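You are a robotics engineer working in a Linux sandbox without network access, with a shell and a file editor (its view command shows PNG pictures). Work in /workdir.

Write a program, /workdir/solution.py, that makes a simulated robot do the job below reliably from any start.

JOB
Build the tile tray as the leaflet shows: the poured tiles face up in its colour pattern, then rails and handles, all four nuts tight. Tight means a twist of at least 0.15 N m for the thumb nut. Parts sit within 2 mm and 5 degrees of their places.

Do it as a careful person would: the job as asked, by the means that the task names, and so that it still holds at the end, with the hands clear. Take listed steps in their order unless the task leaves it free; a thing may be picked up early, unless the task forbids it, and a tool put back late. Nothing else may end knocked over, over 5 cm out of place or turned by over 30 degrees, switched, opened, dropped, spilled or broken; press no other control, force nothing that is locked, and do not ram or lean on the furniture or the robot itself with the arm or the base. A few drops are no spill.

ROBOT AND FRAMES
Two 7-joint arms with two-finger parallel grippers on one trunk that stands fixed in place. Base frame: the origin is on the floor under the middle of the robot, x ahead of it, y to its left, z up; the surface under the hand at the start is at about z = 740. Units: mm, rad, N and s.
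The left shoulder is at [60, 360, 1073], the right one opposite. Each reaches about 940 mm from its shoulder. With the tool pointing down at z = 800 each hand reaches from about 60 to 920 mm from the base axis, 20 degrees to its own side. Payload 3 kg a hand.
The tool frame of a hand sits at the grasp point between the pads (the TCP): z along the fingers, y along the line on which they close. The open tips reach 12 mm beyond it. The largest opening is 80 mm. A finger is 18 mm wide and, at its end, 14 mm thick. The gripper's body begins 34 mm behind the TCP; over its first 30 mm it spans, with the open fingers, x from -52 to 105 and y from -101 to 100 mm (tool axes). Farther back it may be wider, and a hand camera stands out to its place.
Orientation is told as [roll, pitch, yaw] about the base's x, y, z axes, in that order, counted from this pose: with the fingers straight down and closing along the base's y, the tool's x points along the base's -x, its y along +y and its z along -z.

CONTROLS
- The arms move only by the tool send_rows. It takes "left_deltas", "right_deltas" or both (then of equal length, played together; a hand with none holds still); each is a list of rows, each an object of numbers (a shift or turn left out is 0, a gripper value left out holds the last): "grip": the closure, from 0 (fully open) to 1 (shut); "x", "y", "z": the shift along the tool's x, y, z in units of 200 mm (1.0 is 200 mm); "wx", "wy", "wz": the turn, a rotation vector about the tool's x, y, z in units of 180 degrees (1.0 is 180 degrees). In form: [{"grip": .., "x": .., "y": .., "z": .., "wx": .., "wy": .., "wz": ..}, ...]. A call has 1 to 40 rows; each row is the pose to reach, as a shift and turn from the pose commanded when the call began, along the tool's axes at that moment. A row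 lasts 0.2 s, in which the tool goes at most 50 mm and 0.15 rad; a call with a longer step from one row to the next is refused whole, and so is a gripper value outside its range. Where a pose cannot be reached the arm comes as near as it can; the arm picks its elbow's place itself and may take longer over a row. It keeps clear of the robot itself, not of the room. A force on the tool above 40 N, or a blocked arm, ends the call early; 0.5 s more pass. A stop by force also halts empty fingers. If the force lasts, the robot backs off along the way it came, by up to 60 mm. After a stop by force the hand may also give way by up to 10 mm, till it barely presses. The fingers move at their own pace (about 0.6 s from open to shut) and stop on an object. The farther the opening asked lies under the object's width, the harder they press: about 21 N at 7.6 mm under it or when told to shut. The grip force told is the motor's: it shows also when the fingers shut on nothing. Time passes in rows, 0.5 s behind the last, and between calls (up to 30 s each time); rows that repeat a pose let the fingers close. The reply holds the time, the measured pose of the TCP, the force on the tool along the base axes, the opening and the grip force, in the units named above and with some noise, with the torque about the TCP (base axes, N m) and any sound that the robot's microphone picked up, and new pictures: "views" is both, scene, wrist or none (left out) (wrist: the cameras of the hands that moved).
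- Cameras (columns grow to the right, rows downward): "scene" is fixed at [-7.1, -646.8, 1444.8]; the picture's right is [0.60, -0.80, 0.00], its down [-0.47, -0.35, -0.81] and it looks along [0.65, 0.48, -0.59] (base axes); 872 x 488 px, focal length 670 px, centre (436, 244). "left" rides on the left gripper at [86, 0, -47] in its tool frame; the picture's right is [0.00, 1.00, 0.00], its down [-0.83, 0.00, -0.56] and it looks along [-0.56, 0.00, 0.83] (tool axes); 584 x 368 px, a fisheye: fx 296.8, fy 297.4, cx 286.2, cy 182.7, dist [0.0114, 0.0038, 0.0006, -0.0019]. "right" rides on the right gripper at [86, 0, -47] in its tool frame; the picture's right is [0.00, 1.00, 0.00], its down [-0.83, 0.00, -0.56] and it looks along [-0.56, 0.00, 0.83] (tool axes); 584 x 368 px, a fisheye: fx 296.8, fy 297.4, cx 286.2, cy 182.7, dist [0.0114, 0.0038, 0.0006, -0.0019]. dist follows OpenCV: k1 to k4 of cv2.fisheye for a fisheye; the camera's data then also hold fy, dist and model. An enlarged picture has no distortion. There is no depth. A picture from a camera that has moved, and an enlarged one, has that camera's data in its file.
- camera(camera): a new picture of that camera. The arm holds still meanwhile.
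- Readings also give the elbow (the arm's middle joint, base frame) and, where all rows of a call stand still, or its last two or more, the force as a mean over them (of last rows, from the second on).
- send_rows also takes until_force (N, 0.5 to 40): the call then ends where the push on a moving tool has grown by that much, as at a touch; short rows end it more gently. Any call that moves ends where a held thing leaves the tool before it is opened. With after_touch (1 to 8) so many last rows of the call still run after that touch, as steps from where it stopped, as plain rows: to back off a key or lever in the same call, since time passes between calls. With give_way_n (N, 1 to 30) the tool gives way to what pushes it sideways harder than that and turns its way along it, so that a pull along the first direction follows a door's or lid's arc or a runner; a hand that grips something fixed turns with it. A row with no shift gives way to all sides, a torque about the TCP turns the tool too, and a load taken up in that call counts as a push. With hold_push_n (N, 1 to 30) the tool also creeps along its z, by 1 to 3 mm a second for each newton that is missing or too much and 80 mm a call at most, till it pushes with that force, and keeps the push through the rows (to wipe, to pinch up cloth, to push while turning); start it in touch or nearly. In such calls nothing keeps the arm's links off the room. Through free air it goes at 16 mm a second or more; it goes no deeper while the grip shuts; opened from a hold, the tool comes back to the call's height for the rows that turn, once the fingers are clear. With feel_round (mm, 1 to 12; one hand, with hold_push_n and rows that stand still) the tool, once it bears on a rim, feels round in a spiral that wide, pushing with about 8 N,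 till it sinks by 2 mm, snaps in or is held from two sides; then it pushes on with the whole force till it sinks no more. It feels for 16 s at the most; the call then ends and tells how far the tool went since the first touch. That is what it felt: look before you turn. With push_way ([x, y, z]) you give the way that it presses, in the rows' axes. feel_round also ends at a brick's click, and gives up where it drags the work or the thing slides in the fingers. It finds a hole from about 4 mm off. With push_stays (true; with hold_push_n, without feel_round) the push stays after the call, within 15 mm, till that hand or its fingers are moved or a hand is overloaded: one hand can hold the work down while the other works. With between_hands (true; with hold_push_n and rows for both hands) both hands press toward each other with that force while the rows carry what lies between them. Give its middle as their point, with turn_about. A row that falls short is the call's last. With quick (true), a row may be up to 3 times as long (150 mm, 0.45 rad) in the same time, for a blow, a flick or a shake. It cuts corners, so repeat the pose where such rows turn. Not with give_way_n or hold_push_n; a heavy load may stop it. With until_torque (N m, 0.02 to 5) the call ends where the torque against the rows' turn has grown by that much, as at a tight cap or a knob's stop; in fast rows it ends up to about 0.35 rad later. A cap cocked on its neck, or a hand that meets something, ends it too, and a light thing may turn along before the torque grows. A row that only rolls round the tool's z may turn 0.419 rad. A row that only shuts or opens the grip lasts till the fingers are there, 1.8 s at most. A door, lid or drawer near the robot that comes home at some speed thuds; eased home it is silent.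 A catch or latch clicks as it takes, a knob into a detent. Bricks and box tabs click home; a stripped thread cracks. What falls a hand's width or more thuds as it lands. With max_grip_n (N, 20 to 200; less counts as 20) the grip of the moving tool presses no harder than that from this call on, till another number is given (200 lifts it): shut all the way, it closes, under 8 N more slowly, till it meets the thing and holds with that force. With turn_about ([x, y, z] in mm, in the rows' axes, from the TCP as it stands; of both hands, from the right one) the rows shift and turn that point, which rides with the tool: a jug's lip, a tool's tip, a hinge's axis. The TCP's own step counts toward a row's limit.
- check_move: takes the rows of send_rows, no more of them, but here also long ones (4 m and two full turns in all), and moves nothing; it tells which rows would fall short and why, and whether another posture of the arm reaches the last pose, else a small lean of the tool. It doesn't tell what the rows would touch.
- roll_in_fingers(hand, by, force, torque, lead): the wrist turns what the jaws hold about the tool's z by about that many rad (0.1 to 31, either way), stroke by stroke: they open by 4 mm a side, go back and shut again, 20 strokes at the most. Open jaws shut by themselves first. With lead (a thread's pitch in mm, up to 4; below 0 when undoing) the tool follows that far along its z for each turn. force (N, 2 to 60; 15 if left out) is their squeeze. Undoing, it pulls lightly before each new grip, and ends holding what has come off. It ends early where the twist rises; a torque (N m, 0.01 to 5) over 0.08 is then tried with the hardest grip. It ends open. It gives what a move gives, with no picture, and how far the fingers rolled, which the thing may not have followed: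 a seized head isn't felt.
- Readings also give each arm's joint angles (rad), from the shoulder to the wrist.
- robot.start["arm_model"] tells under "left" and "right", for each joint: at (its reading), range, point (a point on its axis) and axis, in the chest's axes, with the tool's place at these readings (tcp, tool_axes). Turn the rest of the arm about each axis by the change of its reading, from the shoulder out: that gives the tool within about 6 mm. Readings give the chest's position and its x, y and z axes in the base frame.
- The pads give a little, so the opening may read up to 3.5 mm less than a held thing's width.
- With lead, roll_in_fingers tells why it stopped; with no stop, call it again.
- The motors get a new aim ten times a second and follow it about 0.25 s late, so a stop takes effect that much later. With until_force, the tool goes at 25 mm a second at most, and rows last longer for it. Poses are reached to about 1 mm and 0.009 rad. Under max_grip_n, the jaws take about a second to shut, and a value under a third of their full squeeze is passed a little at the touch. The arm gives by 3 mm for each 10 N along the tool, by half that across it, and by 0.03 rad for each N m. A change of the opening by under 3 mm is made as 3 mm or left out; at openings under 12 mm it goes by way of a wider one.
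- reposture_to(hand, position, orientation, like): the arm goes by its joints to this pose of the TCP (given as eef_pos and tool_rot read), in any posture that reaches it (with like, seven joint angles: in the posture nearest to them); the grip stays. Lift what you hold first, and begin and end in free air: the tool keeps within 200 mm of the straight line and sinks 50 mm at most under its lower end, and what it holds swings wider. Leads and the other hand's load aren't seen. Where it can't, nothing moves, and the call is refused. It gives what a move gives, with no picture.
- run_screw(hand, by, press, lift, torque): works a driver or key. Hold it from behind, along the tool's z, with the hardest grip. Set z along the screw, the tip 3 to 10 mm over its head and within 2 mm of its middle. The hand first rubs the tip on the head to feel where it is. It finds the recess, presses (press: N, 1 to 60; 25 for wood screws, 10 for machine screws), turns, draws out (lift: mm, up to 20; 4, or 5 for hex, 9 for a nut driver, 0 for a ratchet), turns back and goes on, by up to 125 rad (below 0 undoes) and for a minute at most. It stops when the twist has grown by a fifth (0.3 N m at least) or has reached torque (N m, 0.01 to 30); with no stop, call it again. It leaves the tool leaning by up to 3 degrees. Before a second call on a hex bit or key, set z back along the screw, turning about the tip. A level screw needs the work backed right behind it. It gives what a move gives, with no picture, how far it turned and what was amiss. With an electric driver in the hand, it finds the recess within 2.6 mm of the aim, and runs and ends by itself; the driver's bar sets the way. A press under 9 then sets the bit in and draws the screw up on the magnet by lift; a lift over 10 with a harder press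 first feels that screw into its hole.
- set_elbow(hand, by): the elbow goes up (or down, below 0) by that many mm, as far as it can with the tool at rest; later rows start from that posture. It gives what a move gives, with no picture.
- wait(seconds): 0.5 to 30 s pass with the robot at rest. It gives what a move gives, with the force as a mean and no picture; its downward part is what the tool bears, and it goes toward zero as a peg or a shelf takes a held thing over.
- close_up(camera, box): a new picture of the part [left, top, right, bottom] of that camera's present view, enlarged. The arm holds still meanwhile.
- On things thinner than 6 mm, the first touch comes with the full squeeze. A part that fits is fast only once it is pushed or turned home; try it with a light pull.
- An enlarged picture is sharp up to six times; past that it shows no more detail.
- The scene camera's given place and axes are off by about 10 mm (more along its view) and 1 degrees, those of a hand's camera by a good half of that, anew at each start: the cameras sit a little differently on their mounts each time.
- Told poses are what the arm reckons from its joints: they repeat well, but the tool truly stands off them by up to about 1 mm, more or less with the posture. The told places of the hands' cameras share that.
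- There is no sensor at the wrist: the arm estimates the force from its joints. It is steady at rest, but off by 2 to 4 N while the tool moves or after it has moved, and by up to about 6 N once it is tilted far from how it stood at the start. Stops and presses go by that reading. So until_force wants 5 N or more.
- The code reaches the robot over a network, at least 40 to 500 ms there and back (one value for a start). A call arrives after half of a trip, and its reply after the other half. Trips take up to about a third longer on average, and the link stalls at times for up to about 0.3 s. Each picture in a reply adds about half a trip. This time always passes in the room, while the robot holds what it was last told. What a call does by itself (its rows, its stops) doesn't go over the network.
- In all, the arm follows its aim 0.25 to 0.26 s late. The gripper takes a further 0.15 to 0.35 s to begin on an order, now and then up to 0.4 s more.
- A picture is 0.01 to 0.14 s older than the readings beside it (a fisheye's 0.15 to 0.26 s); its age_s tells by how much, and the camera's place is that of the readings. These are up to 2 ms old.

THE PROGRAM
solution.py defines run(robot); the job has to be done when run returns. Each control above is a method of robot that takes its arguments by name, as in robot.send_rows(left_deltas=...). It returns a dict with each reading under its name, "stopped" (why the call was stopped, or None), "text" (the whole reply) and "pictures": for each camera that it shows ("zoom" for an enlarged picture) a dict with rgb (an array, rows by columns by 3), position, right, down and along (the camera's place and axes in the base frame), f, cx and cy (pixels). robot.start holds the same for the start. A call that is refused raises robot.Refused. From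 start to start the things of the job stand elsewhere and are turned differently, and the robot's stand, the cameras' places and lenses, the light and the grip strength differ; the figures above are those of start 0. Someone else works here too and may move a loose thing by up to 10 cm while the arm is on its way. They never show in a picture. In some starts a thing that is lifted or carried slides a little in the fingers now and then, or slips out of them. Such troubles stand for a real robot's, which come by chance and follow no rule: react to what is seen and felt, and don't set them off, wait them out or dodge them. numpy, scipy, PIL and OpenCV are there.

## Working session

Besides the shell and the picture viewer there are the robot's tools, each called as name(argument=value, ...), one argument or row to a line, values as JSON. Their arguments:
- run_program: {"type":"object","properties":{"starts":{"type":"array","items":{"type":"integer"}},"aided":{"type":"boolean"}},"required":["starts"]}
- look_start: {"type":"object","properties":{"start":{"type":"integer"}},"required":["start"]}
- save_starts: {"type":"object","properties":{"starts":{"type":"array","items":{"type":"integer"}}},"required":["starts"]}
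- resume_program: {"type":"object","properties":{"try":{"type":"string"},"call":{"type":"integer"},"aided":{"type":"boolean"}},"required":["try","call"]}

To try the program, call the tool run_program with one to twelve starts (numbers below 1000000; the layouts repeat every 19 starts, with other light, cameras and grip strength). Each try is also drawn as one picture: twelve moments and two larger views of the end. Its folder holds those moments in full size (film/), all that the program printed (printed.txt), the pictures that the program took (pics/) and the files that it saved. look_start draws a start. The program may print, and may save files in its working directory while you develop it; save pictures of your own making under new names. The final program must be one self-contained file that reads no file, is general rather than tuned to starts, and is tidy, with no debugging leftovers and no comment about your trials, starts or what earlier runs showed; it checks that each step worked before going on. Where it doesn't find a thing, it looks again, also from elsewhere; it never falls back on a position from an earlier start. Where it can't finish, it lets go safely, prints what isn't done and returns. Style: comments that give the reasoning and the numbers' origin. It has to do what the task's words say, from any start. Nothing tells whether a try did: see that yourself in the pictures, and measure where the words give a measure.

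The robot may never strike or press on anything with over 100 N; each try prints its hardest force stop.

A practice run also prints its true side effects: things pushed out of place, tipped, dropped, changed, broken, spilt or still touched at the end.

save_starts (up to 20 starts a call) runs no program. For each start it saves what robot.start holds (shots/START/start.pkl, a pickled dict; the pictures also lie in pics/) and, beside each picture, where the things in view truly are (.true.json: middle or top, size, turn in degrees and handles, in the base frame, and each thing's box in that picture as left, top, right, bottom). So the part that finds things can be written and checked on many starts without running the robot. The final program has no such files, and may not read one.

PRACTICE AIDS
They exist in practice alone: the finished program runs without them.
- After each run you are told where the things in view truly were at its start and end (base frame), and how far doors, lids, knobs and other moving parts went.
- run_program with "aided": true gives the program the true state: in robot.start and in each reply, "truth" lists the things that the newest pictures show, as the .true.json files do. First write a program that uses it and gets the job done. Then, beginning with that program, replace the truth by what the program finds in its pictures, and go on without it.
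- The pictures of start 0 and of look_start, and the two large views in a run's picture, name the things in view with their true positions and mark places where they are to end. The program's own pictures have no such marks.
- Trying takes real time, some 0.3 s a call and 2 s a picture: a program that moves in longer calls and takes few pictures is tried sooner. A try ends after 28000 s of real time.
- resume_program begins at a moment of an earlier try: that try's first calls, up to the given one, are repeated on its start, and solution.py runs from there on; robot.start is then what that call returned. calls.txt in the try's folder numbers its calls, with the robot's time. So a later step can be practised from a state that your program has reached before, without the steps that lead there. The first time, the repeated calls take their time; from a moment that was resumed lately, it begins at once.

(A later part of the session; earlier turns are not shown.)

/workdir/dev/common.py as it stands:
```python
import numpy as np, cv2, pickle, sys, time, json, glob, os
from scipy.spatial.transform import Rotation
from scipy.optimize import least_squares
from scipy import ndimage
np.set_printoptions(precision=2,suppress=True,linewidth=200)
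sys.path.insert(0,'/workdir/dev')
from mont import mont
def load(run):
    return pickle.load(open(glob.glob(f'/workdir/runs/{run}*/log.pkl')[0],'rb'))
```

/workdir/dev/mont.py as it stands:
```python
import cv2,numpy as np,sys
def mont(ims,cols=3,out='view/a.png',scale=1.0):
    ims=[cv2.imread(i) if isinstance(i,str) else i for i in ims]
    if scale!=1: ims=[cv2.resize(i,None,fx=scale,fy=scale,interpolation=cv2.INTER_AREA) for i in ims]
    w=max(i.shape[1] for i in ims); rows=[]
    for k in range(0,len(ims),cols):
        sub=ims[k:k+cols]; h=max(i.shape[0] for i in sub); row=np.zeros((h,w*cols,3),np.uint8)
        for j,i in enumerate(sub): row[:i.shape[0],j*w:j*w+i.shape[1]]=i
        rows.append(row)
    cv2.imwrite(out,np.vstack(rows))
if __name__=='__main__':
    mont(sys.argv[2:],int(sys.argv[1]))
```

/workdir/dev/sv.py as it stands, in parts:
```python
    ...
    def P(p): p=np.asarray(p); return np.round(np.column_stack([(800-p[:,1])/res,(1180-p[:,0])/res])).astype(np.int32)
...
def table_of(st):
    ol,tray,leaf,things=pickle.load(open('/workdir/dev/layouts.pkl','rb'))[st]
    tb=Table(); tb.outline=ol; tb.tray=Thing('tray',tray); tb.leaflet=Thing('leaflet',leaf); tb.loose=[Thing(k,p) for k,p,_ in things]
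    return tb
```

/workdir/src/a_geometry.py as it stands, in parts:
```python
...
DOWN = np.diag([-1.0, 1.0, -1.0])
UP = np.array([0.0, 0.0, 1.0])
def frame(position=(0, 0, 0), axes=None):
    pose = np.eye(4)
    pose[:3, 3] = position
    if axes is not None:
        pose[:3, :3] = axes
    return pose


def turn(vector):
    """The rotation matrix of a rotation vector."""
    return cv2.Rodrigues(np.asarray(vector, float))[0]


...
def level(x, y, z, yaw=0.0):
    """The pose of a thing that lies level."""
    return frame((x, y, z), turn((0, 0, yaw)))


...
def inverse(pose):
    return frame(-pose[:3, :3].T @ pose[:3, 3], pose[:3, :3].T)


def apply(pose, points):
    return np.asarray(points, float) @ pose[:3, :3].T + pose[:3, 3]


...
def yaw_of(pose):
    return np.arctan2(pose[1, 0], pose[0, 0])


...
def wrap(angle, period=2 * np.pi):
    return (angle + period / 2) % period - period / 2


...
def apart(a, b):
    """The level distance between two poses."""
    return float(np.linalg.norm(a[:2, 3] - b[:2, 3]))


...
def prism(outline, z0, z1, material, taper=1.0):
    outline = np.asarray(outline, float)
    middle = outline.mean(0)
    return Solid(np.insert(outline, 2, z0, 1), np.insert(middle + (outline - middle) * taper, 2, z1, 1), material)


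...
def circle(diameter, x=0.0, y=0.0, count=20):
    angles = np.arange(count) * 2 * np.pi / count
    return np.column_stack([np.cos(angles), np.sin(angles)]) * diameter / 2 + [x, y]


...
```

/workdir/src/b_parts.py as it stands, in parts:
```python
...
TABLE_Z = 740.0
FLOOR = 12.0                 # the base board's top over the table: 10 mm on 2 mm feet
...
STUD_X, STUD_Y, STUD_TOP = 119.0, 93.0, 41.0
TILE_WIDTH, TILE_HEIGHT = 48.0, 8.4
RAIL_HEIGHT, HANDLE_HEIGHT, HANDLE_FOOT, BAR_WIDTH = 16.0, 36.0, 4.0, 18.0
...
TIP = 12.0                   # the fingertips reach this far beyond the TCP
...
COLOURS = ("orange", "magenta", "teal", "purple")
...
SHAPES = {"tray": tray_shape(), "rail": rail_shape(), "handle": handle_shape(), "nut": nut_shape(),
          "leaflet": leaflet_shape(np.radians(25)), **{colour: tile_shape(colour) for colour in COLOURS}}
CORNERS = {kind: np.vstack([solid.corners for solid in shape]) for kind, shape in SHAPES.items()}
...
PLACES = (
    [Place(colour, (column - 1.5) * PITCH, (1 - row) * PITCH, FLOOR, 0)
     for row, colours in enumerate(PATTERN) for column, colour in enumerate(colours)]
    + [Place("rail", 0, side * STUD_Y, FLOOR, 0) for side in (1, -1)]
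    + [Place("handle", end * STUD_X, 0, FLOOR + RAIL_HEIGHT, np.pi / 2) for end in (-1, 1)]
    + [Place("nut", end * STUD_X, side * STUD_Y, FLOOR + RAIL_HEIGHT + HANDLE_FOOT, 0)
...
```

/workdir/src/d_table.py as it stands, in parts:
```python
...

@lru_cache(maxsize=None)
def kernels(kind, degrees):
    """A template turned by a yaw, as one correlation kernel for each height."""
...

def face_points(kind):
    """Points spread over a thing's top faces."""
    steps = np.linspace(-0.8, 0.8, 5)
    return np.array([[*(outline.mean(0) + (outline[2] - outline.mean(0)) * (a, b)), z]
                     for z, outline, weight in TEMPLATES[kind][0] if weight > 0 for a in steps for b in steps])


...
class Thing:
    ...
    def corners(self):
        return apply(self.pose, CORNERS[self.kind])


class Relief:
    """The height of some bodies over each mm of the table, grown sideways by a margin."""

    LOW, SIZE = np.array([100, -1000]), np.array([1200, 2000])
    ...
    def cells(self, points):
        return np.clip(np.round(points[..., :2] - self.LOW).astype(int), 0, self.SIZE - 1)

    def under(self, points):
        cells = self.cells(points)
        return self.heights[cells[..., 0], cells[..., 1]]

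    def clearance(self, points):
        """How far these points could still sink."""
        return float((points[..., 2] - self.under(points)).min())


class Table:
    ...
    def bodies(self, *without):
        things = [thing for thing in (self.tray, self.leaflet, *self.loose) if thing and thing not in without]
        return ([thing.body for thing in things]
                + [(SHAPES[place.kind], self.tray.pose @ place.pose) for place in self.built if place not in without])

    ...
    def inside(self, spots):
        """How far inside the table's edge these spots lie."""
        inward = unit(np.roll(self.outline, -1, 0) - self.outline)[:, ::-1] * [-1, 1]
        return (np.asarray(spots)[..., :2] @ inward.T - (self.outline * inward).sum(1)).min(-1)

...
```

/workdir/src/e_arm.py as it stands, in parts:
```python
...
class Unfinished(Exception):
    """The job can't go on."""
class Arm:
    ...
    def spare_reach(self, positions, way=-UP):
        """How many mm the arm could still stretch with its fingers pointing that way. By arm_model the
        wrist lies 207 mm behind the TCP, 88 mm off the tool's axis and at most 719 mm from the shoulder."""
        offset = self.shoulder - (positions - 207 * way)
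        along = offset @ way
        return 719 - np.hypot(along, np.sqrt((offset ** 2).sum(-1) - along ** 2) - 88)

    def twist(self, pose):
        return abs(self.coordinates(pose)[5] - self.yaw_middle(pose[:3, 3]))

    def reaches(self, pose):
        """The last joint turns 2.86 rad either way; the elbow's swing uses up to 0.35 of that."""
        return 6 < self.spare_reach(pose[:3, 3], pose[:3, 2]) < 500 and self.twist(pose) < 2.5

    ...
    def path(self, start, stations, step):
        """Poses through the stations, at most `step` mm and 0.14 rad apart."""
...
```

```bash
cd /workdir; grep -A1 -h 'roll_in' runs/012*/trace.txt | cut -c1-420; grep -h '## rolled\|## touch\|## turned' runs/012*/trace.txt | cut -c1-300; python3 - <<'E'
import sys; sys.path.insert(0,'/workdir/dev')
from common import *
log=load('012')
for n,k,r in log:
    if n=='close_up': print(k['box'],r['pictures']['zoom']['rgb'].shape,round(r['pictures']['zoom']['f'])); break
log=load('014_start124')
for n,k,r in log:
    if n=='close_up': print(k['box'],r['pictures']['zoom']['rgb'].shape,round(r['pictures']['zoom']['f']))
E
```

```text
15 roll_in_fingers {'hand': 'right', 'by': 6, 'torque': 0.25, 'lead': 1.0} real 18.8 t 112.9 [453.2, -97.6, 790.5] [0.002, -0.002, 1.423] [-0.3, 1.6, -1.4] [-0.17, -0.07, -0.03] 31.8 0.2 None
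    TEXT fingers rolled: 6.004 | strokes: 3
--
17 roll_in_fingers {'hand': 'right', 'by': 25, 'torque': 0.25, 'lead': 1.0} real 54.9 t 175.5 [452.4, -100.2, 787.7] [0.002, -0.005, -1.911] [1.6, 1.6, -1.2] [-0.06, 0.16, -0.19] 31.8 0.1 None
    TEXT fingers rolled: 19.024 | strokes: 7
--
19 roll_in_fingers {'hand': 'right', 'by': 25, 'torque': 0.25, 'lead': 1.0} real 67.5 t 245.8 [452.7, -101.7, 784.3] [0.0, -0.002, -0.38] [0.2, -1.2, 1.8] [0.13, 0.08, -0.11] 31.8 0.1 the twist at the wrist rose to the torque asked for
    TEXT fingers rolled: 14.085 | strokes: 7 | stopped: the twist at the wrist rose to the torque asked for
## touch [ 1.21 -0.35 -3.25]
## turned [ 1.11 -0.25 -3.35] [-2.2, -1.5, 6.9] [-0.07, 0.01, -0.03]
## turned [ 1.21 -0.05 -3.55] [-1.1, -2.5, 5.2] [-0.06, 0.09, -0.12]
## turned [ 1.11  0.45 -3.15] [2.4, 0.6, 4.9] [-0.12, 0.21, 0.0]
## rolled [ 1.11 -0.95 -4.85] {'stopped': None, 'time_s': 112.9, 'fingers rolled': 6.004, 'strokes': 3}
## rolled [ 0.31 -3.55 -7.65] {'stopped': None, 'time_s': 175.5, 'fingers rolled': 19.024, 'strokes': 7}
## rolled [  0.61  -5.05 -11.05] {'stopped': 'the twist at the wrist rose to the torque asked for', 'time_s': 245.8, 'fingers rolled': 14.085, 'strokes': 7}
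[172, 232, 348, 350] (584, 584, 3) 847
[205, 36, 498, 303] (584, 584, 3) 464
[33, 0, 375, 329] (584, 584, 3) 339
[196, 0, 538, 325] (584, 584, 3) 340
[45, 42, 365, 285] (584, 584, 3) 403
[174, 0, 523, 301] (584, 584, 3) 349
[53, 36, 337, 305] (584, 584, 3) 452
[259, 29, 526, 302] (584, 584, 3) 449
[41, 0, 387, 298] (584, 584, 3) 344
```

```bash
cd /workdir; cat > src/f_plan.py <<'E'


# ----------------------------------------------------------------------------
# Choosing grips and spots
# ----------------------------------------------------------------------------

# width:    between the pads
# tips:     the fingertips' height over the part's underside
# offsets:  of a grip from the part's middle toward the camera. Only the first is used for mounting:
#           it brings a bar's nearer hole under the camera.
# symmetry: in how many yaws the part looks the same
# entry:    the underside's height over its seat where it first meets a ridge or a stud
# drop:     from how high over its seat it still falls into place
Handling = namedtuple("Handling", "width tips offsets symmetry entry drop")
HANDLING = {
    "rail": Handling(17.7, 6.0, (50, 25, 0, -25, -50, 80, -80, 105, -105), 2, STUD_TOP - FLOOR, 8.0),
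    "handle": Handling(17.8, 26.0, (28, 0, -28, 40, -40), 2, STUD_TOP - FLOOR - RAIL_HEIGHT, 4.0),
    "nut": Handling(20.8, 5.0, (0,), 12, STUD_TOP - FLOOR - RAIL_HEIGHT - HANDLE_FOOT, 2.0),
    # A shallow grip lets a tile sink between the ridges before the tips meet its neighbours.
    **dict.fromkeys(COLOURS, Handling(TILE_WIDTH, TILE_HEIGHT - 4.5, (0,), 4, 6.0, 5.5)),
}
SLACKS = (8, 5, 3)  # mm between each open finger and a part, the roomiest first

# tool: where the hand grips; pose: the part's, chosen among its symmetries to face the hand
Grip = namedtuple("Grip", "cost arm thing pose tool opening")


@lru_cache(maxsize=None)
def hand_points(gap):
    """The hand's underside in the tool's frame. The fingers flare from 14 to 26 mm; the body and
    the camera are drawn 3 to 5 mm oversize. At 7 mm apart, no stud slips between the points."""
    profile = ((0, TIP), (5, TIP), (10, TIP), (14.3, TIP), (18, -8), (22, -14), (26, -20))
    fingers = [(x, side * (gap / 2 + out), z) for side in (-1, 1) for x in np.linspace(-9, 9, 5) for out, z in profile]
    body = [(x, y, -31) for x in range(-56, 113, 7) for y in range(-105, 106, 7) if x < 45 or abs(y) <= 35]
    return np.array(fingers + body)


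def symmetric(kind, pose):
    count = HANDLING[kind].symmetry if kind in HANDLING else 2
    return [pose @ level(0, 0, 0, 2 * np.pi * number / count) for number in range(count)]


@lru_cache(maxsize=None)
def grip_poses(kind, for_mounting):
    """(cost, tool pose in the part's frame) pairs. Leaning gains reach and lifts the hand's body
    off a neighbour, but such a grip only serves to move a part to a better spot."""
    handling, poses = HANDLING[kind], []
    pitches, rolls, offsets = [0.0], [0.0], handling.offsets[:1]
    if not for_mounting:
        pitches, offsets = [0.0, 0.2, -0.2, 0.36, -0.36, 0.5, -0.5, 0.65], handling.offsets
        rolls = [0.0, 0.18, -0.18, 0.33, -0.33] if kind in ("rail", "handle") else rolls
    for offset, pitch, roll in itertools.product(offsets, pitches, rolls):
        axes = turn((0, pitch, 0)) @ turn((roll, 0, 0)) @ DOWN
        lowest = 9 * abs(np.sin(pitch)) + 28 * abs(np.sin(roll))  # a tip's corner under the tips' middle
        tips = np.array([-offset, 0, max(handling.tips, lowest + 2)])
        poses.append((2 * abs(pitch) + 4 * abs(roll) + abs(offset) / 150, frame(tips - TIP * axes[:, 2], axes)))
    return poses


def as_held(grip, tool):
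    """The part's pose in the tool's frame once the pads have centred it and turned it square."""
    found = inverse(tool) @ grip.pose
    pitch = np.arctan2(found[0, 2], -found[2, 2])
    axes = turn((0, -pitch, 0)) @ DOWN
    return frame(found[:3, 3] * (1, 0, 1), axes)


class Planner:
    """Weighs grips and spots against reach and the room that the hand needs."""

    def __init__(self, table, arms):
        self.table, self.arms = table, arms
        self.failed = []  # tool poses at which something went wrong

    def strain(self, arm, tool):
        """The cost of a tool pose: infinite out of reach, higher near the limits or after a failure."""
        if not arm.reaches(tool):
            return np.inf
        repeats = sum(np.abs(tool - other).max() < 8 and np.abs(tool - other)[:3, :3].max() < 0.1 for other in self.failed)
        return max(0, 1 - arm.spare_reach(tool[:3, 3], tool[:3, 2]) / 40) + max(0, arm.twist(tool) - 1.6) + repeats

    def opening(self, relief, tool, width):
        """The roomiest opening with which the hand can come straight down to a pose, if any."""
        gaps = (round(width + 2 * slack) for slack in SLACKS)
        return next((gap for gap in gaps if relief.clearance(apply(tool, hand_points(gap))) > 0), None)

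    def grips(self, thing, for_mounting):
        relief, width = self.table.relief(2, thing), HANDLING[thing.kind].width
        for pose, (cost, grip) in itertools.product(symmetric(thing.kind, thing.pose), grip_poses(thing.kind, for_mounting)):
            tool = pose @ grip
            opening = self.opening(relief, tool, width)
            for arm in self.arms if opening else ():
                total = cost + self.strain(arm, tool) + (width + 2 * SLACKS[0] - opening) / 10
                if total < np.inf:
                    yield Grip(total, arm, thing, pose, tool, opening)

    @staticmethod
    def drop(relief, kind, tool):
        """How far over its seat a part has to be let go so that the opening fingers touch nothing."""
        return max(0.5 - relief.clearance(apply(tool, hand_points(round(HANDLING[kind].width + 8)))), 1.0)

    def seat(self, arm, held, place, relief, leeway=0.0):
        """The best of a place's symmetric poses for a part held like this, as (cost, pose)."""
        options = [(np.inf, None)]
        for pose in symmetric(place.kind, self.table.tray.pose @ place.pose):
            tool = pose @ inverse(held)
            if self.drop(relief, place.kind, tool) <= HANDLING[place.kind].drop + leeway:
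                options.append((self.strain(arm, tool) + 0.1 * arm.twist(tool), pose))
        return min(options, key=lambda option: option[0])

    def mounting_grip(self, place):
        """The best grip that takes a part to this place in one go, if any."""
        options = []
        for thing in self.table.loose:
            if thing.kind == place.kind:
                relief = self.table.relief(2, thing)
                for grip in self.grips(thing, True):
                    cost, _ = self.seat(grip.arm, as_held(grip, grip.tool), place, relief)
                    options.append(grip._replace(cost=grip.cost + cost + apart(grip.tool, grip.arm.aim) / 1000))
        return min((grip for grip in options if grip.cost < np.inf), key=lambda grip: grip.cost, default=None)

    def resting_poses(self, thing, takers, reserved):
        """Poses on the bare table with room for the fingers, within the takers' reach, the best first."""
        heights = Relief([*self.table.bodies(thing), *reserved], 0)
        # A hand's body passes over all that is under 45 mm high, and needs 115 mm beside the rest.
        room, headroom = (cv2.distanceTransform((heights.heights < TABLE_Z + z).astype(np.uint8), cv2.DIST_L2, 5)
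                          for z in (1, 45))
        spots = np.mgrid[300:900:20, -700:700:20, :1].reshape(3, -1).T + UP * TABLE_Z
        spots = spots[np.max([arm.spare_reach(spots) for arm in takers], 0) > 25]
        half_length, half_width = CORNERS[thing.kind].max(0)[:2]
        spine = np.linspace(-1, 1, 13)[:, None] * [half_length - half_width, 0, 0]
        options = []
        for yaw in np.arange(-6, 6) * np.pi / 6:
            points = spots[:, None] + spine @ turn((0, 0, yaw)).T
            x, y = np.moveaxis(heights.cells(points), -1, 0)
            spare = np.minimum(room[x, y], self.table.inside(points)).min(1) - 1.42 * half_width
            costs = (np.linalg.norm(spots - thing.pose[:3, 3], axis=1) / 400 + np.maximum(30 - spare, 0) / 10
                     + np.maximum(115 - headroom[x, y].min(1), 0) / 20 + 0.1 * abs(wrap(yaw - yaw_of(thing.pose))))
            options += [(cost, *spot, yaw) for cost, spot in zip(costs[spare > 8], spots[spare > 8])]
        return [level(*option[1:]) for option in sorted(options)[:1500]]

    def rest(self, arm, held, poses, relief, width):
        """The first of the poses in which an arm can set down a part held like this, if any."""
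        tools = ((pose, pose @ inverse(held)) for pose in poses)
        return next((pose for pose, tool in tools if self.strain(arm, tool) < 0.8 and self.opening(relief, tool, width)), None)

    def moving_grip(self, things, takers, reserved=()):
        """The best grip that takes one of the things to a free spot, if any."""
        grips = sorted((grip for thing in things for grip in self.grips(thing, False)),
                       key=lambda grip: grip.cost + 0.3 * (grip.arm not in takers))
        for grip in grips[:12]:
            poses = self.resting_poses(grip.thing, takers, reserved)
            if self.rest(grip.arm, as_held(grip, grip.tool), poses, self.table.relief(2, grip.thing),
                         HANDLING[grip.thing.kind].width) is not None:
                return grip
        return None

    def neighbours(self, things):
        """The other loose parts that lie within a finger's room of these."""
        near = Relief([thing.body for thing in things], 30)
        return [other for other in self.table.loose
                if other not in things and (near.under(other.points) > TABLE_Z).any()]

    def takers(self, place):
        """The arms that reach a place."""
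        return [arm for arm in self.arms if arm.spare_reach(apply(self.table.tray.pose, place[1:4])) > 10]

    def leaflet_distance(self, points):
        local = apply(inverse(self.table.leaflet.pose), points)[..., :2]
        return np.linalg.norm(np.maximum(np.abs(local - (0, 97)) - (210, 97), 0), axis=-1)

    def workable(self, places):
        """Whether some arm reaches each of the places, with room to turn the hand beside the leaflet:
        it sweeps 115 mm, and at its height the sheet has leant back by 30 mm."""
        points = apply(self.table.tray.pose, [place[1:4] for place in places])
        return all(self.takers(place) for place in places) and self.leaflet_distance(points).min() > 92

    def tray_grips(self):
        """Grips for sliding the tray: on an end rail, or on the handle over it."""
        relief, tray = self.table.relief(0), self.table.tray
        for end, along, yaw, pitch in itertools.product((-1, 1), (0, 35, -35), (0.5, -0.5), (0, 0.2, -0.2, 0.36, -0.36)):
            top = relief.under(apply(tray.pose, (end * STUD_X, along, 0))) - TABLE_Z
            pose = tray.pose @ level(end * STUD_X, along, 0, yaw * np.pi)
            axes = turn((0, pitch, 0)) @ DOWN
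            tool = pose @ frame(UP * (top - 7 + 9 * abs(np.sin(pitch))) - TIP * axes[:, 2], axes)
            opening = self.opening(relief, tool, 19)
            for arm in self.arms if opening else ():
                cost = self.strain(arm, tool) + 2 * abs(pitch) + abs(along) / 100
                if cost < np.inf:
                    yield Grip(cost, arm, tray, tray.pose, tool, opening)

    def tray_move(self, places):
        """Where to slide the tray so that these places can be worked: (grip, goal, parts in the way)."""
        table, tray = self.table, self.table.tray.pose
        goals = np.array([level(x, y, TABLE_Z, yaw_of(tray) + change) for x in range(440, 800, 12)
                          for y in range(-200, 201, 20) for change in np.linspace(-0.4, 0.4, 5)])

        def carried(points):
            return np.einsum("gij,pj->gpi", goals[:, :3, :3], points) + goals[:, None, :3, 3]

        points = carried([place[1:4] for place in places])
        reached = np.array([arm.spare_reach(points) > 25 for arm in self.arms])
        # A place costs a change of hands unless an arm that reaches it also reaches parts of its kind.
        shares = np.array([[np.mean([arm.spare_reach(thing.pose[:3, 3]) > 0 for thing in table.loose
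                                     if thing.kind == place.kind] or [0]) for place in places] for arm in self.arms])
        costs = (1 - (reached * shares[:, None]).max(0)).sum(1) + np.linalg.norm(goals[:, :3, 3] - tray[:3, 3], axis=1) / 100
        costs += np.abs(wrap(np.arctan2(goals[:, 1, 0], goals[:, 0, 0]) - yaw_of(tray)))
        good = (reached.any(0).all(1) & (self.leaflet_distance(points).min(1) > 108)
                & (table.inside(carried(CORNERS["tray"][:4])).min(1) > 15))
        options = []
        for cost, goal in sorted(zip(costs[good], goals[good]), key=lambda option: option[0])[:400]:
            in_the_way = [thing for thing in table.loose if swept(tray, goal, thing.points)]
            options.append((cost + 1.5 * len(in_the_way), goal, in_the_way))
        grips = sorted(self.tray_grips(), key=lambda grip: grip.cost)
        for _, goal, in_the_way in sorted(options, key=lambda option: option[0]):
            for grip in grips:
                if self.strain(grip.arm, goal @ inverse(tray) @ grip.tool) < 0.8:
                    return grip, goal, in_the_way
        raise Unfinished("there is no spot for the tray within reach")


def between(start, goal, count=5):
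    """Level poses from one to the other."""
    change = wrap(yaw_of(goal) - yaw_of(start))
    return [level(*(start + (goal - start) * share)[:3, 3], yaw_of(start) + change * share)
            for share in np.linspace(0, 1, count)]


def swept(start, goal, points):
    """Whether the sliding tray would come within 18 mm of these points (and nearer than it is now)."""
    gaps = [(np.abs(apply(inverse(pose), points)[:, :2]) - CORNERS["tray"].max(0)[:2]).max(1).min()
            for pose in between(start, goal)]
    return min(gaps) < min(18, gaps[0] - 2)
E
python3 - <<'E'
s=open('/workdir/src/d_table.py').read()
s=s.replace('''        return apply(self.pose, CORNERS[self.kind])
''','''        return apply(self.pose, CORNERS[self.kind])

    @property
    def points(self):
        return np.vstack([self.corners, apply(self.pose, face_points(self.kind))])
''').replace('def face_points(kind):','@lru_cache(maxsize=None)\ndef face_points(kind):')
open('/workdir/src/d_table.py','w').write(s)
s=open('/workdir/src/e_arm.py').read()
s=s.replace('np.sqrt((offset ** 2).sum(-1) - along ** 2)','np.sqrt(np.abs((offset ** 2).sum(-1) - along ** 2))')
open('/workdir/src/e_arm.py','w').write(s)
E
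cat > dev/mock.py <<'E'
from sv import *
class FakeRobot:
    start={'pictures':{'left':None,'right':None}}
def arms():
    R={}
    for h,s in(('left',1),('right',-1)): R.update({h+'_eef_pos':[330,520*s,1060],h+'_tool_rot':[0,0,0],h+'_finger_gap':80})
    return [Arm(FakeRobot,R,h) for h in('left','right')]
def play(tb,verbose=False):
    A=arms(); P=Planner(tb,A); ev=[]
    def shift(grip,takers,reserved=(),tag='m'):
        held=as_held(grip,grip.tool); th=grip.thing
        pose=P.rest(grip.arm,held,P.resting_poses(th,takers,reserved),tb.relief(2,th),HANDLING[th.kind].width)
        lean=np.degrees(np.arccos(-grip.tool[2,2]))
        ev.append(f'{tag}:{th.kind[:3]}{grip.arm.name[0].upper()}'+(f'/{lean:.0f}' if lean>1 else '')+(f'[{grip.cost:.1f}]' if grip.cost>1.5 else '')); th.pose=pose; grip.arm.aim=pose
    for place in PLACES:
        for attempt in range(10):
            rest=[p for p in PLACES if p not in tb.built]
            if not P.workable(rest):
                grip,goal,way=P.tray_move(rest)
                if way:
                    reserved=[(SHAPES['tray'],p) for p in between(tb.tray.pose,goal)]
                    g=P.moving_grip(way,A,reserved) or P.moving_grip(P.neighbours(way),A,reserved)
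                    if g is None: return ev+['STUCK blockers']
                    shift(g,A,reserved,'b')
                else:
                    ev.append(f'drag{grip.arm.name[0].upper()}{(goal-tb.tray.pose)[:2,3].round().astype(int).tolist()}{np.degrees(wrap(yaw_of(goal)-yaw_of(tb.tray.pose))):.0f}[{grip.cost:.1f}]'); tb.tray.pose=goal
                continue
            g=P.mounting_grip(place)
            if g:
                if g.cost>1.5: ev.append(f'{place.kind[:3]}[{g.cost:.1f}]')
                tb.loose.remove(g.thing); tb.built.append(place); g.arm.aim=tb.tray.pose; break
            things=[t for t in tb.loose if t.kind==place.kind]
            if not things: ev.append('none '+place.kind); tb.built.append(place); break
            g=P.moving_grip(things,P.takers(place))
            if g: shift(g,P.takers(place),tag='r'); continue
            g=P.moving_grip(P.neighbours(things),A)
            if g: shift(g,A,tag='n'); continue
            ev.append(f'STUCK {place.kind} {[t.pose[:2,3].round().tolist() for t in things]}'); tb.loose.remove(things[0]); tb.built.append(place); break
        else: return ev+['LOOP '+place.kind]
    return ev
if __name__=='__main__':
    for st in map(int,sys.argv[1:]):
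        t=time.time(); ev=play(table_of(114+st)); print(st,'%.0fs'%(time.time()-t),*ev,flush=True)
E
cd dev; python3 mock.py 0 1 2 3 4 5 6 7 8 9 > /tmp/m1 2>&1 & cd /workdir/dev; python3 mock.py 10 11 12 13 14 15 16 17 18 >/tmp/m2 2>&1; wait; cat /tmp/m1 /tmp/m2
```

```text
0 10s dragL[-14, 11]11[0.0]
1 24s b:magR b:teaR dragR[-62, 3]-11[0.0] r:teaL/11 r:oraL/21 r:hanR r:nutR r:nutR r:nutL/29
2 18s b:nutL dragR[-45, 20]0[0.0] r:oraL/11 r:purL/21 STUCK teal [[876.0, -88.0]] r:oraL/29 r:nutR
3 13s dragR[-51, 7]-23[0.0] r:purL r:teaL/21 r:oraL/21
4 10s dragL[-14, 0]-11[0.0] r:oraL/21 r:raiL/22[3.6] none handle r:nutR r:nutR/11 r:nutR/21
5 13s dragL[-59, -7]0[0.0] r:magL/21 r:hanR/10 r:nutR
6 20s b:raiR dragL[-132, -38]0[0.0] r:purL r:oraL/21 r:nutR
7 12s b:nutL b:oraR b:raiR dragR[-116, -56]0[0.0] r:purL/29[2.2]
8 8s b:teaL dragR[-75, -11]0[0.0] r:nutR
9 6s b:raiR dragR[-72, 31]11[0.0]
10 17s b:magL b:teaL b:teaL b:purR dragR[-101, 103]-23[0.0] r:teaL/21 r:magL/11 r:hanR r:nutR r:nutR r:nutR/21
11 6s r:oraL/21
12 13s b:teaR dragR[-42, 6]0[0.0] pur[1.6] r:nutR
13 13s b:teaR dragL[-74, -17]0[0.0] none handle r:nutR/11 r:nutR/21
14 8s r:teaR/11
15 9s STUCK purple [[922.0, 258.0]] STUCK magenta [[790.0, 50.0]] r:nutR
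16 17s b:raiR b:raiR dragL[-79, -102]0[0.0] r:purL/21 STUCK teal [[880.0, 493.0]]
17 15s b:magL dragR[-55, -11]0[0.0] STUCK purple [[917.0, 300.0]] STUCK orange [[899.0, 492.0]] rai[1.5] r:hanR r:nutR
18 11s r:teaL/21 r:magL/21 r:hanR
```

```bash
cd /workdir; python3 - <<'E'
s=open('src/f_plan.py').read()
s=s.replace("TILE_HEIGHT - 4.5, (0,), 4","TILE_HEIGHT - 4.5, (0, 12, -12, 20, -20), 4")
s=s.replace('''    def grips(self, thing, for_mounting):
        relief, width = self.table.relief(2, thing), HANDLING[thing.kind].width
''','''    def grips(self, thing, for_mounting, ignoring=()):
        relief, width = self.table.relief(2, thing, *ignoring), HANDLING[thing.kind].width
''')
s=s.replace("abs(offset) / 150, frame","abs(offset) / CORNERS[kind][:, 0].max(), frame").replace('''        poses.append((2 * abs(pitch) + 4 * abs(roll) + abs(offset) / CORNERS[kind][:, 0].max(), frame(tips - TIP * axes[:, 2], axes)))''','''        cost = 2 * abs(pitch) + 4 * abs(roll) + (offset / CORNERS[kind][:, 0].max()) ** 2
        poses.append((cost, frame(tips - TIP * axes[:, 2], axes)))''')
i=s.index('    def neighbours'); j=s.index('    def takers')
s=s[:i]+'''    def freeing_move(self, things, takers, reserved=()):
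        """A move of one of the things, or else of a part that is in the way of the best grips on them."""
        move = self.move(things, takers, reserved)
        if move:
            return move
        grips = [grip for thing in things for grip in self.grips(thing, False, self.table.loose)]
        for grip in sorted(grips, key=lambda grip: grip.cost)[:6]:
            hand = apply(grip.tool, hand_points(round(HANDLING[grip.thing.kind].width + 2 * SLACKS[-1])))
            in_the_way = [other for other in self.table.loose
                          if other is not grip.thing and Relief([other.body], 2).clearance(hand) <= 0]
            ground = [prism(circle(240), 0, 5, "robot")], level(*grip.tool[:2, 3], TABLE_Z)
            move = self.move(in_the_way, self.arms, [*reserved, ground])
            if move:
                return move
        return None

'''+s[j:]
s=s.replace('''    def moving_grip(self, things, takers, reserved=()):
        """The best grip that takes one of the things to a free spot, if any."""''','''    def move(self, things, takers, reserved):
        """The best way to take one of the things to a free spot, if any."""''')
s=s.replace('''                return grip
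        return None

    def freeing''','''                return Move(grip, takers, reserved)
        return None

    def freeing''')
s=s.replace('''Grip = namedtuple("Grip", "cost arm thing pose tool opening")
''','''Grip = namedtuple("Grip", "cost arm thing pose tool opening")
# The part is to end within reach of one of the takers, and off the reserved bodies' ground.
Move = namedtuple("Move", "grip takers reserved")
''')
open('src/f_plan.py','w').write(s)
s=open('dev/mock.py').read()
s=s.replace("def shift(grip,takers,reserved=(),tag='m'):\n","def shift(mv,tag):\n        grip,takers,reserved=mv\n")
s=s.replace("P.moving_grip(way,A,reserved) or P.moving_grip(P.neighbours(way),A,reserved)","P.freeing_move(way,A,reserved)").replace("shift(g,A,reserved,'b')","shift(g,'b')")
s=s.replace("""            g=P.moving_grip(things,P.takers(place))
            if g: shift(g,P.takers(place),tag='r'); continue
            g=P.moving_grip(P.neighbours(things),A)
            if g: shift(g,A,tag='n'); continue
""","""            g=P.freeing_move(things,P.takers(place))
            if g: shift(g,'r' if g.grip.thing in things else 'n'); continue
""")
open('dev/mock.py','w').write(s)
E
cd dev; python3 mock.py 1 2 3 4 7 > /tmp/m1 2>&1 & cd /workdir/dev; python3 mock.py 10 15 16 17 >/tmp/m2 2>&1; wait; cat /tmp/m1 /tmp/m2
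```

```text
1 30s b:magR b:teaR dragR[-62, 3]-11[0.0] r:teaL/11 r:oraL/21 r:hanR r:nutR r:nutR r:nutL/29
2 12s b:nutL dragR[-45, 20]0[0.0] r:oraL/11 r:purL/21 STUCK teal [[876.0, -88.0]] r:oraL/29 r:nutR
3 11s dragR[-51, 7]-23[0.0] r:purL r:teaL/21 r:oraL/21
4 15s dragL[-14, 0]-11[0.0] r:oraL/21 r:raiL/22[3.5] none handle r:nutR r:nutR/11 r:nutR/21
7 12s b:nutL b:oraR b:raiR dragR[-116, -56]0[0.0] r:purL/21[1.7]
10 19s b:magL b:teaL b:teaL b:purR dragR[-101, 103]-23[0.0] r:teaL/21 r:magL/11 r:hanR r:nutR r:nutR r:nutR/21
15 12s r:purL/21[2.1] r:magL r:nutR
16 19s b:raiR b:raiR dragL[-79, -102]0[0.0] r:purL/11 STUCK teal [[880.0, 493.0]]
17 18s b:magL dragR[-55, -11]0[0.0] STUCK purple [[917.0, 300.0]] r:oraL/21[1.6] r:hanR r:nutR
```

```bash
cd /workdir/dev; cat > /tmp/t5.py <<'E'
import sys; sys.path.insert(0,'/workdir/dev')
from mock import *
for st,xy in((2,(876,-88)),(16,(880,493)),(17,(917,300))):
    tb=table_of(114+st); A=arms(); P=Planner(tb,A)
    th=min(tb.loose,key=lambda t:np.hypot(*(t.pose[:2,3]-xy))); tb.loose=[th]; rel=tb.relief(2,th); out=[]
    for pose in symmetric(th.kind,th.pose):
        for c,g in grip_poses(th.kind,False):
            tool=pose@g
            for a in A:
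                out.append((round(a.spare_reach(tool[:3,3],tool[:3,2]),1),round(a.twist(tool),2),round(rel.clearance(apply(tool,hand_points(54))),1),round(np.arctan2(-g[0,2],-g[2,2]),2),round(g[0,3]),a.name))
    print(st,np.degrees(yaw_of(th.pose)))
    print(' clear',[tuple(map(str,o)) for o in sorted(out,reverse=True) if o[2]>0][:5])
E
python3 /tmp/t5.py | tr -d "'"; python3 - <<'E'
import pickle,numpy as np
np.set_printoptions(precision=3,suppress=True)
d=pickle.load(open('/workdir/shots/0/start.pkl','rb'))
m=d['arm_model']['left']
for j in (m['joints'] if 'joints' in m else []): print(j)
print({k:v for k,v in m.items() if k!='joints'})
E
```

```text
2 31.88722271078359
 clear [(18.9, 2.6, 2.0, 0.36, 24, right), (11.4, 2.6, 2.0, 0.36, 16, right), (0.0, 2.59, 2.0, 0.36, 4, right), (-5.2, 2.6, 2.1, 0.2, 22, right), (-11.3, 2.59, 0.7, 0.36, -8, right)]
16 74.48845728224876
 clear [(69.7, 2.8, 2.0, 0.65, 27, left), (62.9, 2.8, 2.0, 0.65, 19, left), (58.0, 2.8, 2.0, 0.5, 26, left), (-2.6, 1.23, 2.0, 0.65, -13, left), (-7.3, 1.23, 2.0, 0.5, -14, left)]
17 23.808708284259122
 clear [(-11.8, 2.81, 2.0, 0.65, 27, left), (-14.5, 2.82, 2.0, 0.65, 19, left), (-16.8, 2.82, 2.0, 0.5, 26, left), (-18.6, 2.83, 2.0, 0.65, 7, left), (-19.7, 2.82, 2.0, 0.5, 18, left)]
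{'at': [0.10978, 0.16301, 0.07226, 1.923, -0.01309, 1.0568, 0.18937], 'range': [[-2.86234, 2.86234], [-1.72788, 1.72788], [-2.86234, 2.86234], [0.10472, 3.03687], [-2.86234, 2.86234], [-0.57596, 3.12414], [-3.64774, 2.07694]], 'point': [[60.0, 360.0, 0.0], [60.0, 360.0, 0.0], [111.0, 354.4, 311.8], [191.0, 339.6, 298.5], [559.5, 270.7, 181.2], [559.5, 270.7, 181.2], [645.9, 254.3, 74.2]], 'axis': [[0.0, 0.0, -1.0], [0.1096, 0.994, 0.0], [-0.1613, 0.0178, -0.9867], [0.1801, 0.9836, -0.0117], [-0.8551, 0.1625, 0.4923], [0.1865, 0.9825, -0.0003], [0.0008, 0.0002, 1.0]], 'slides': [False, False, False, False, False, False, False], 'tcp': [645.8, 254.2, -25.8], 'tool_axes': [[-1.0, -0.0017, 0.0008], [-0.0017, 1.0, -0.0002], [-0.0008, -0.0002, -1.0]]}
```

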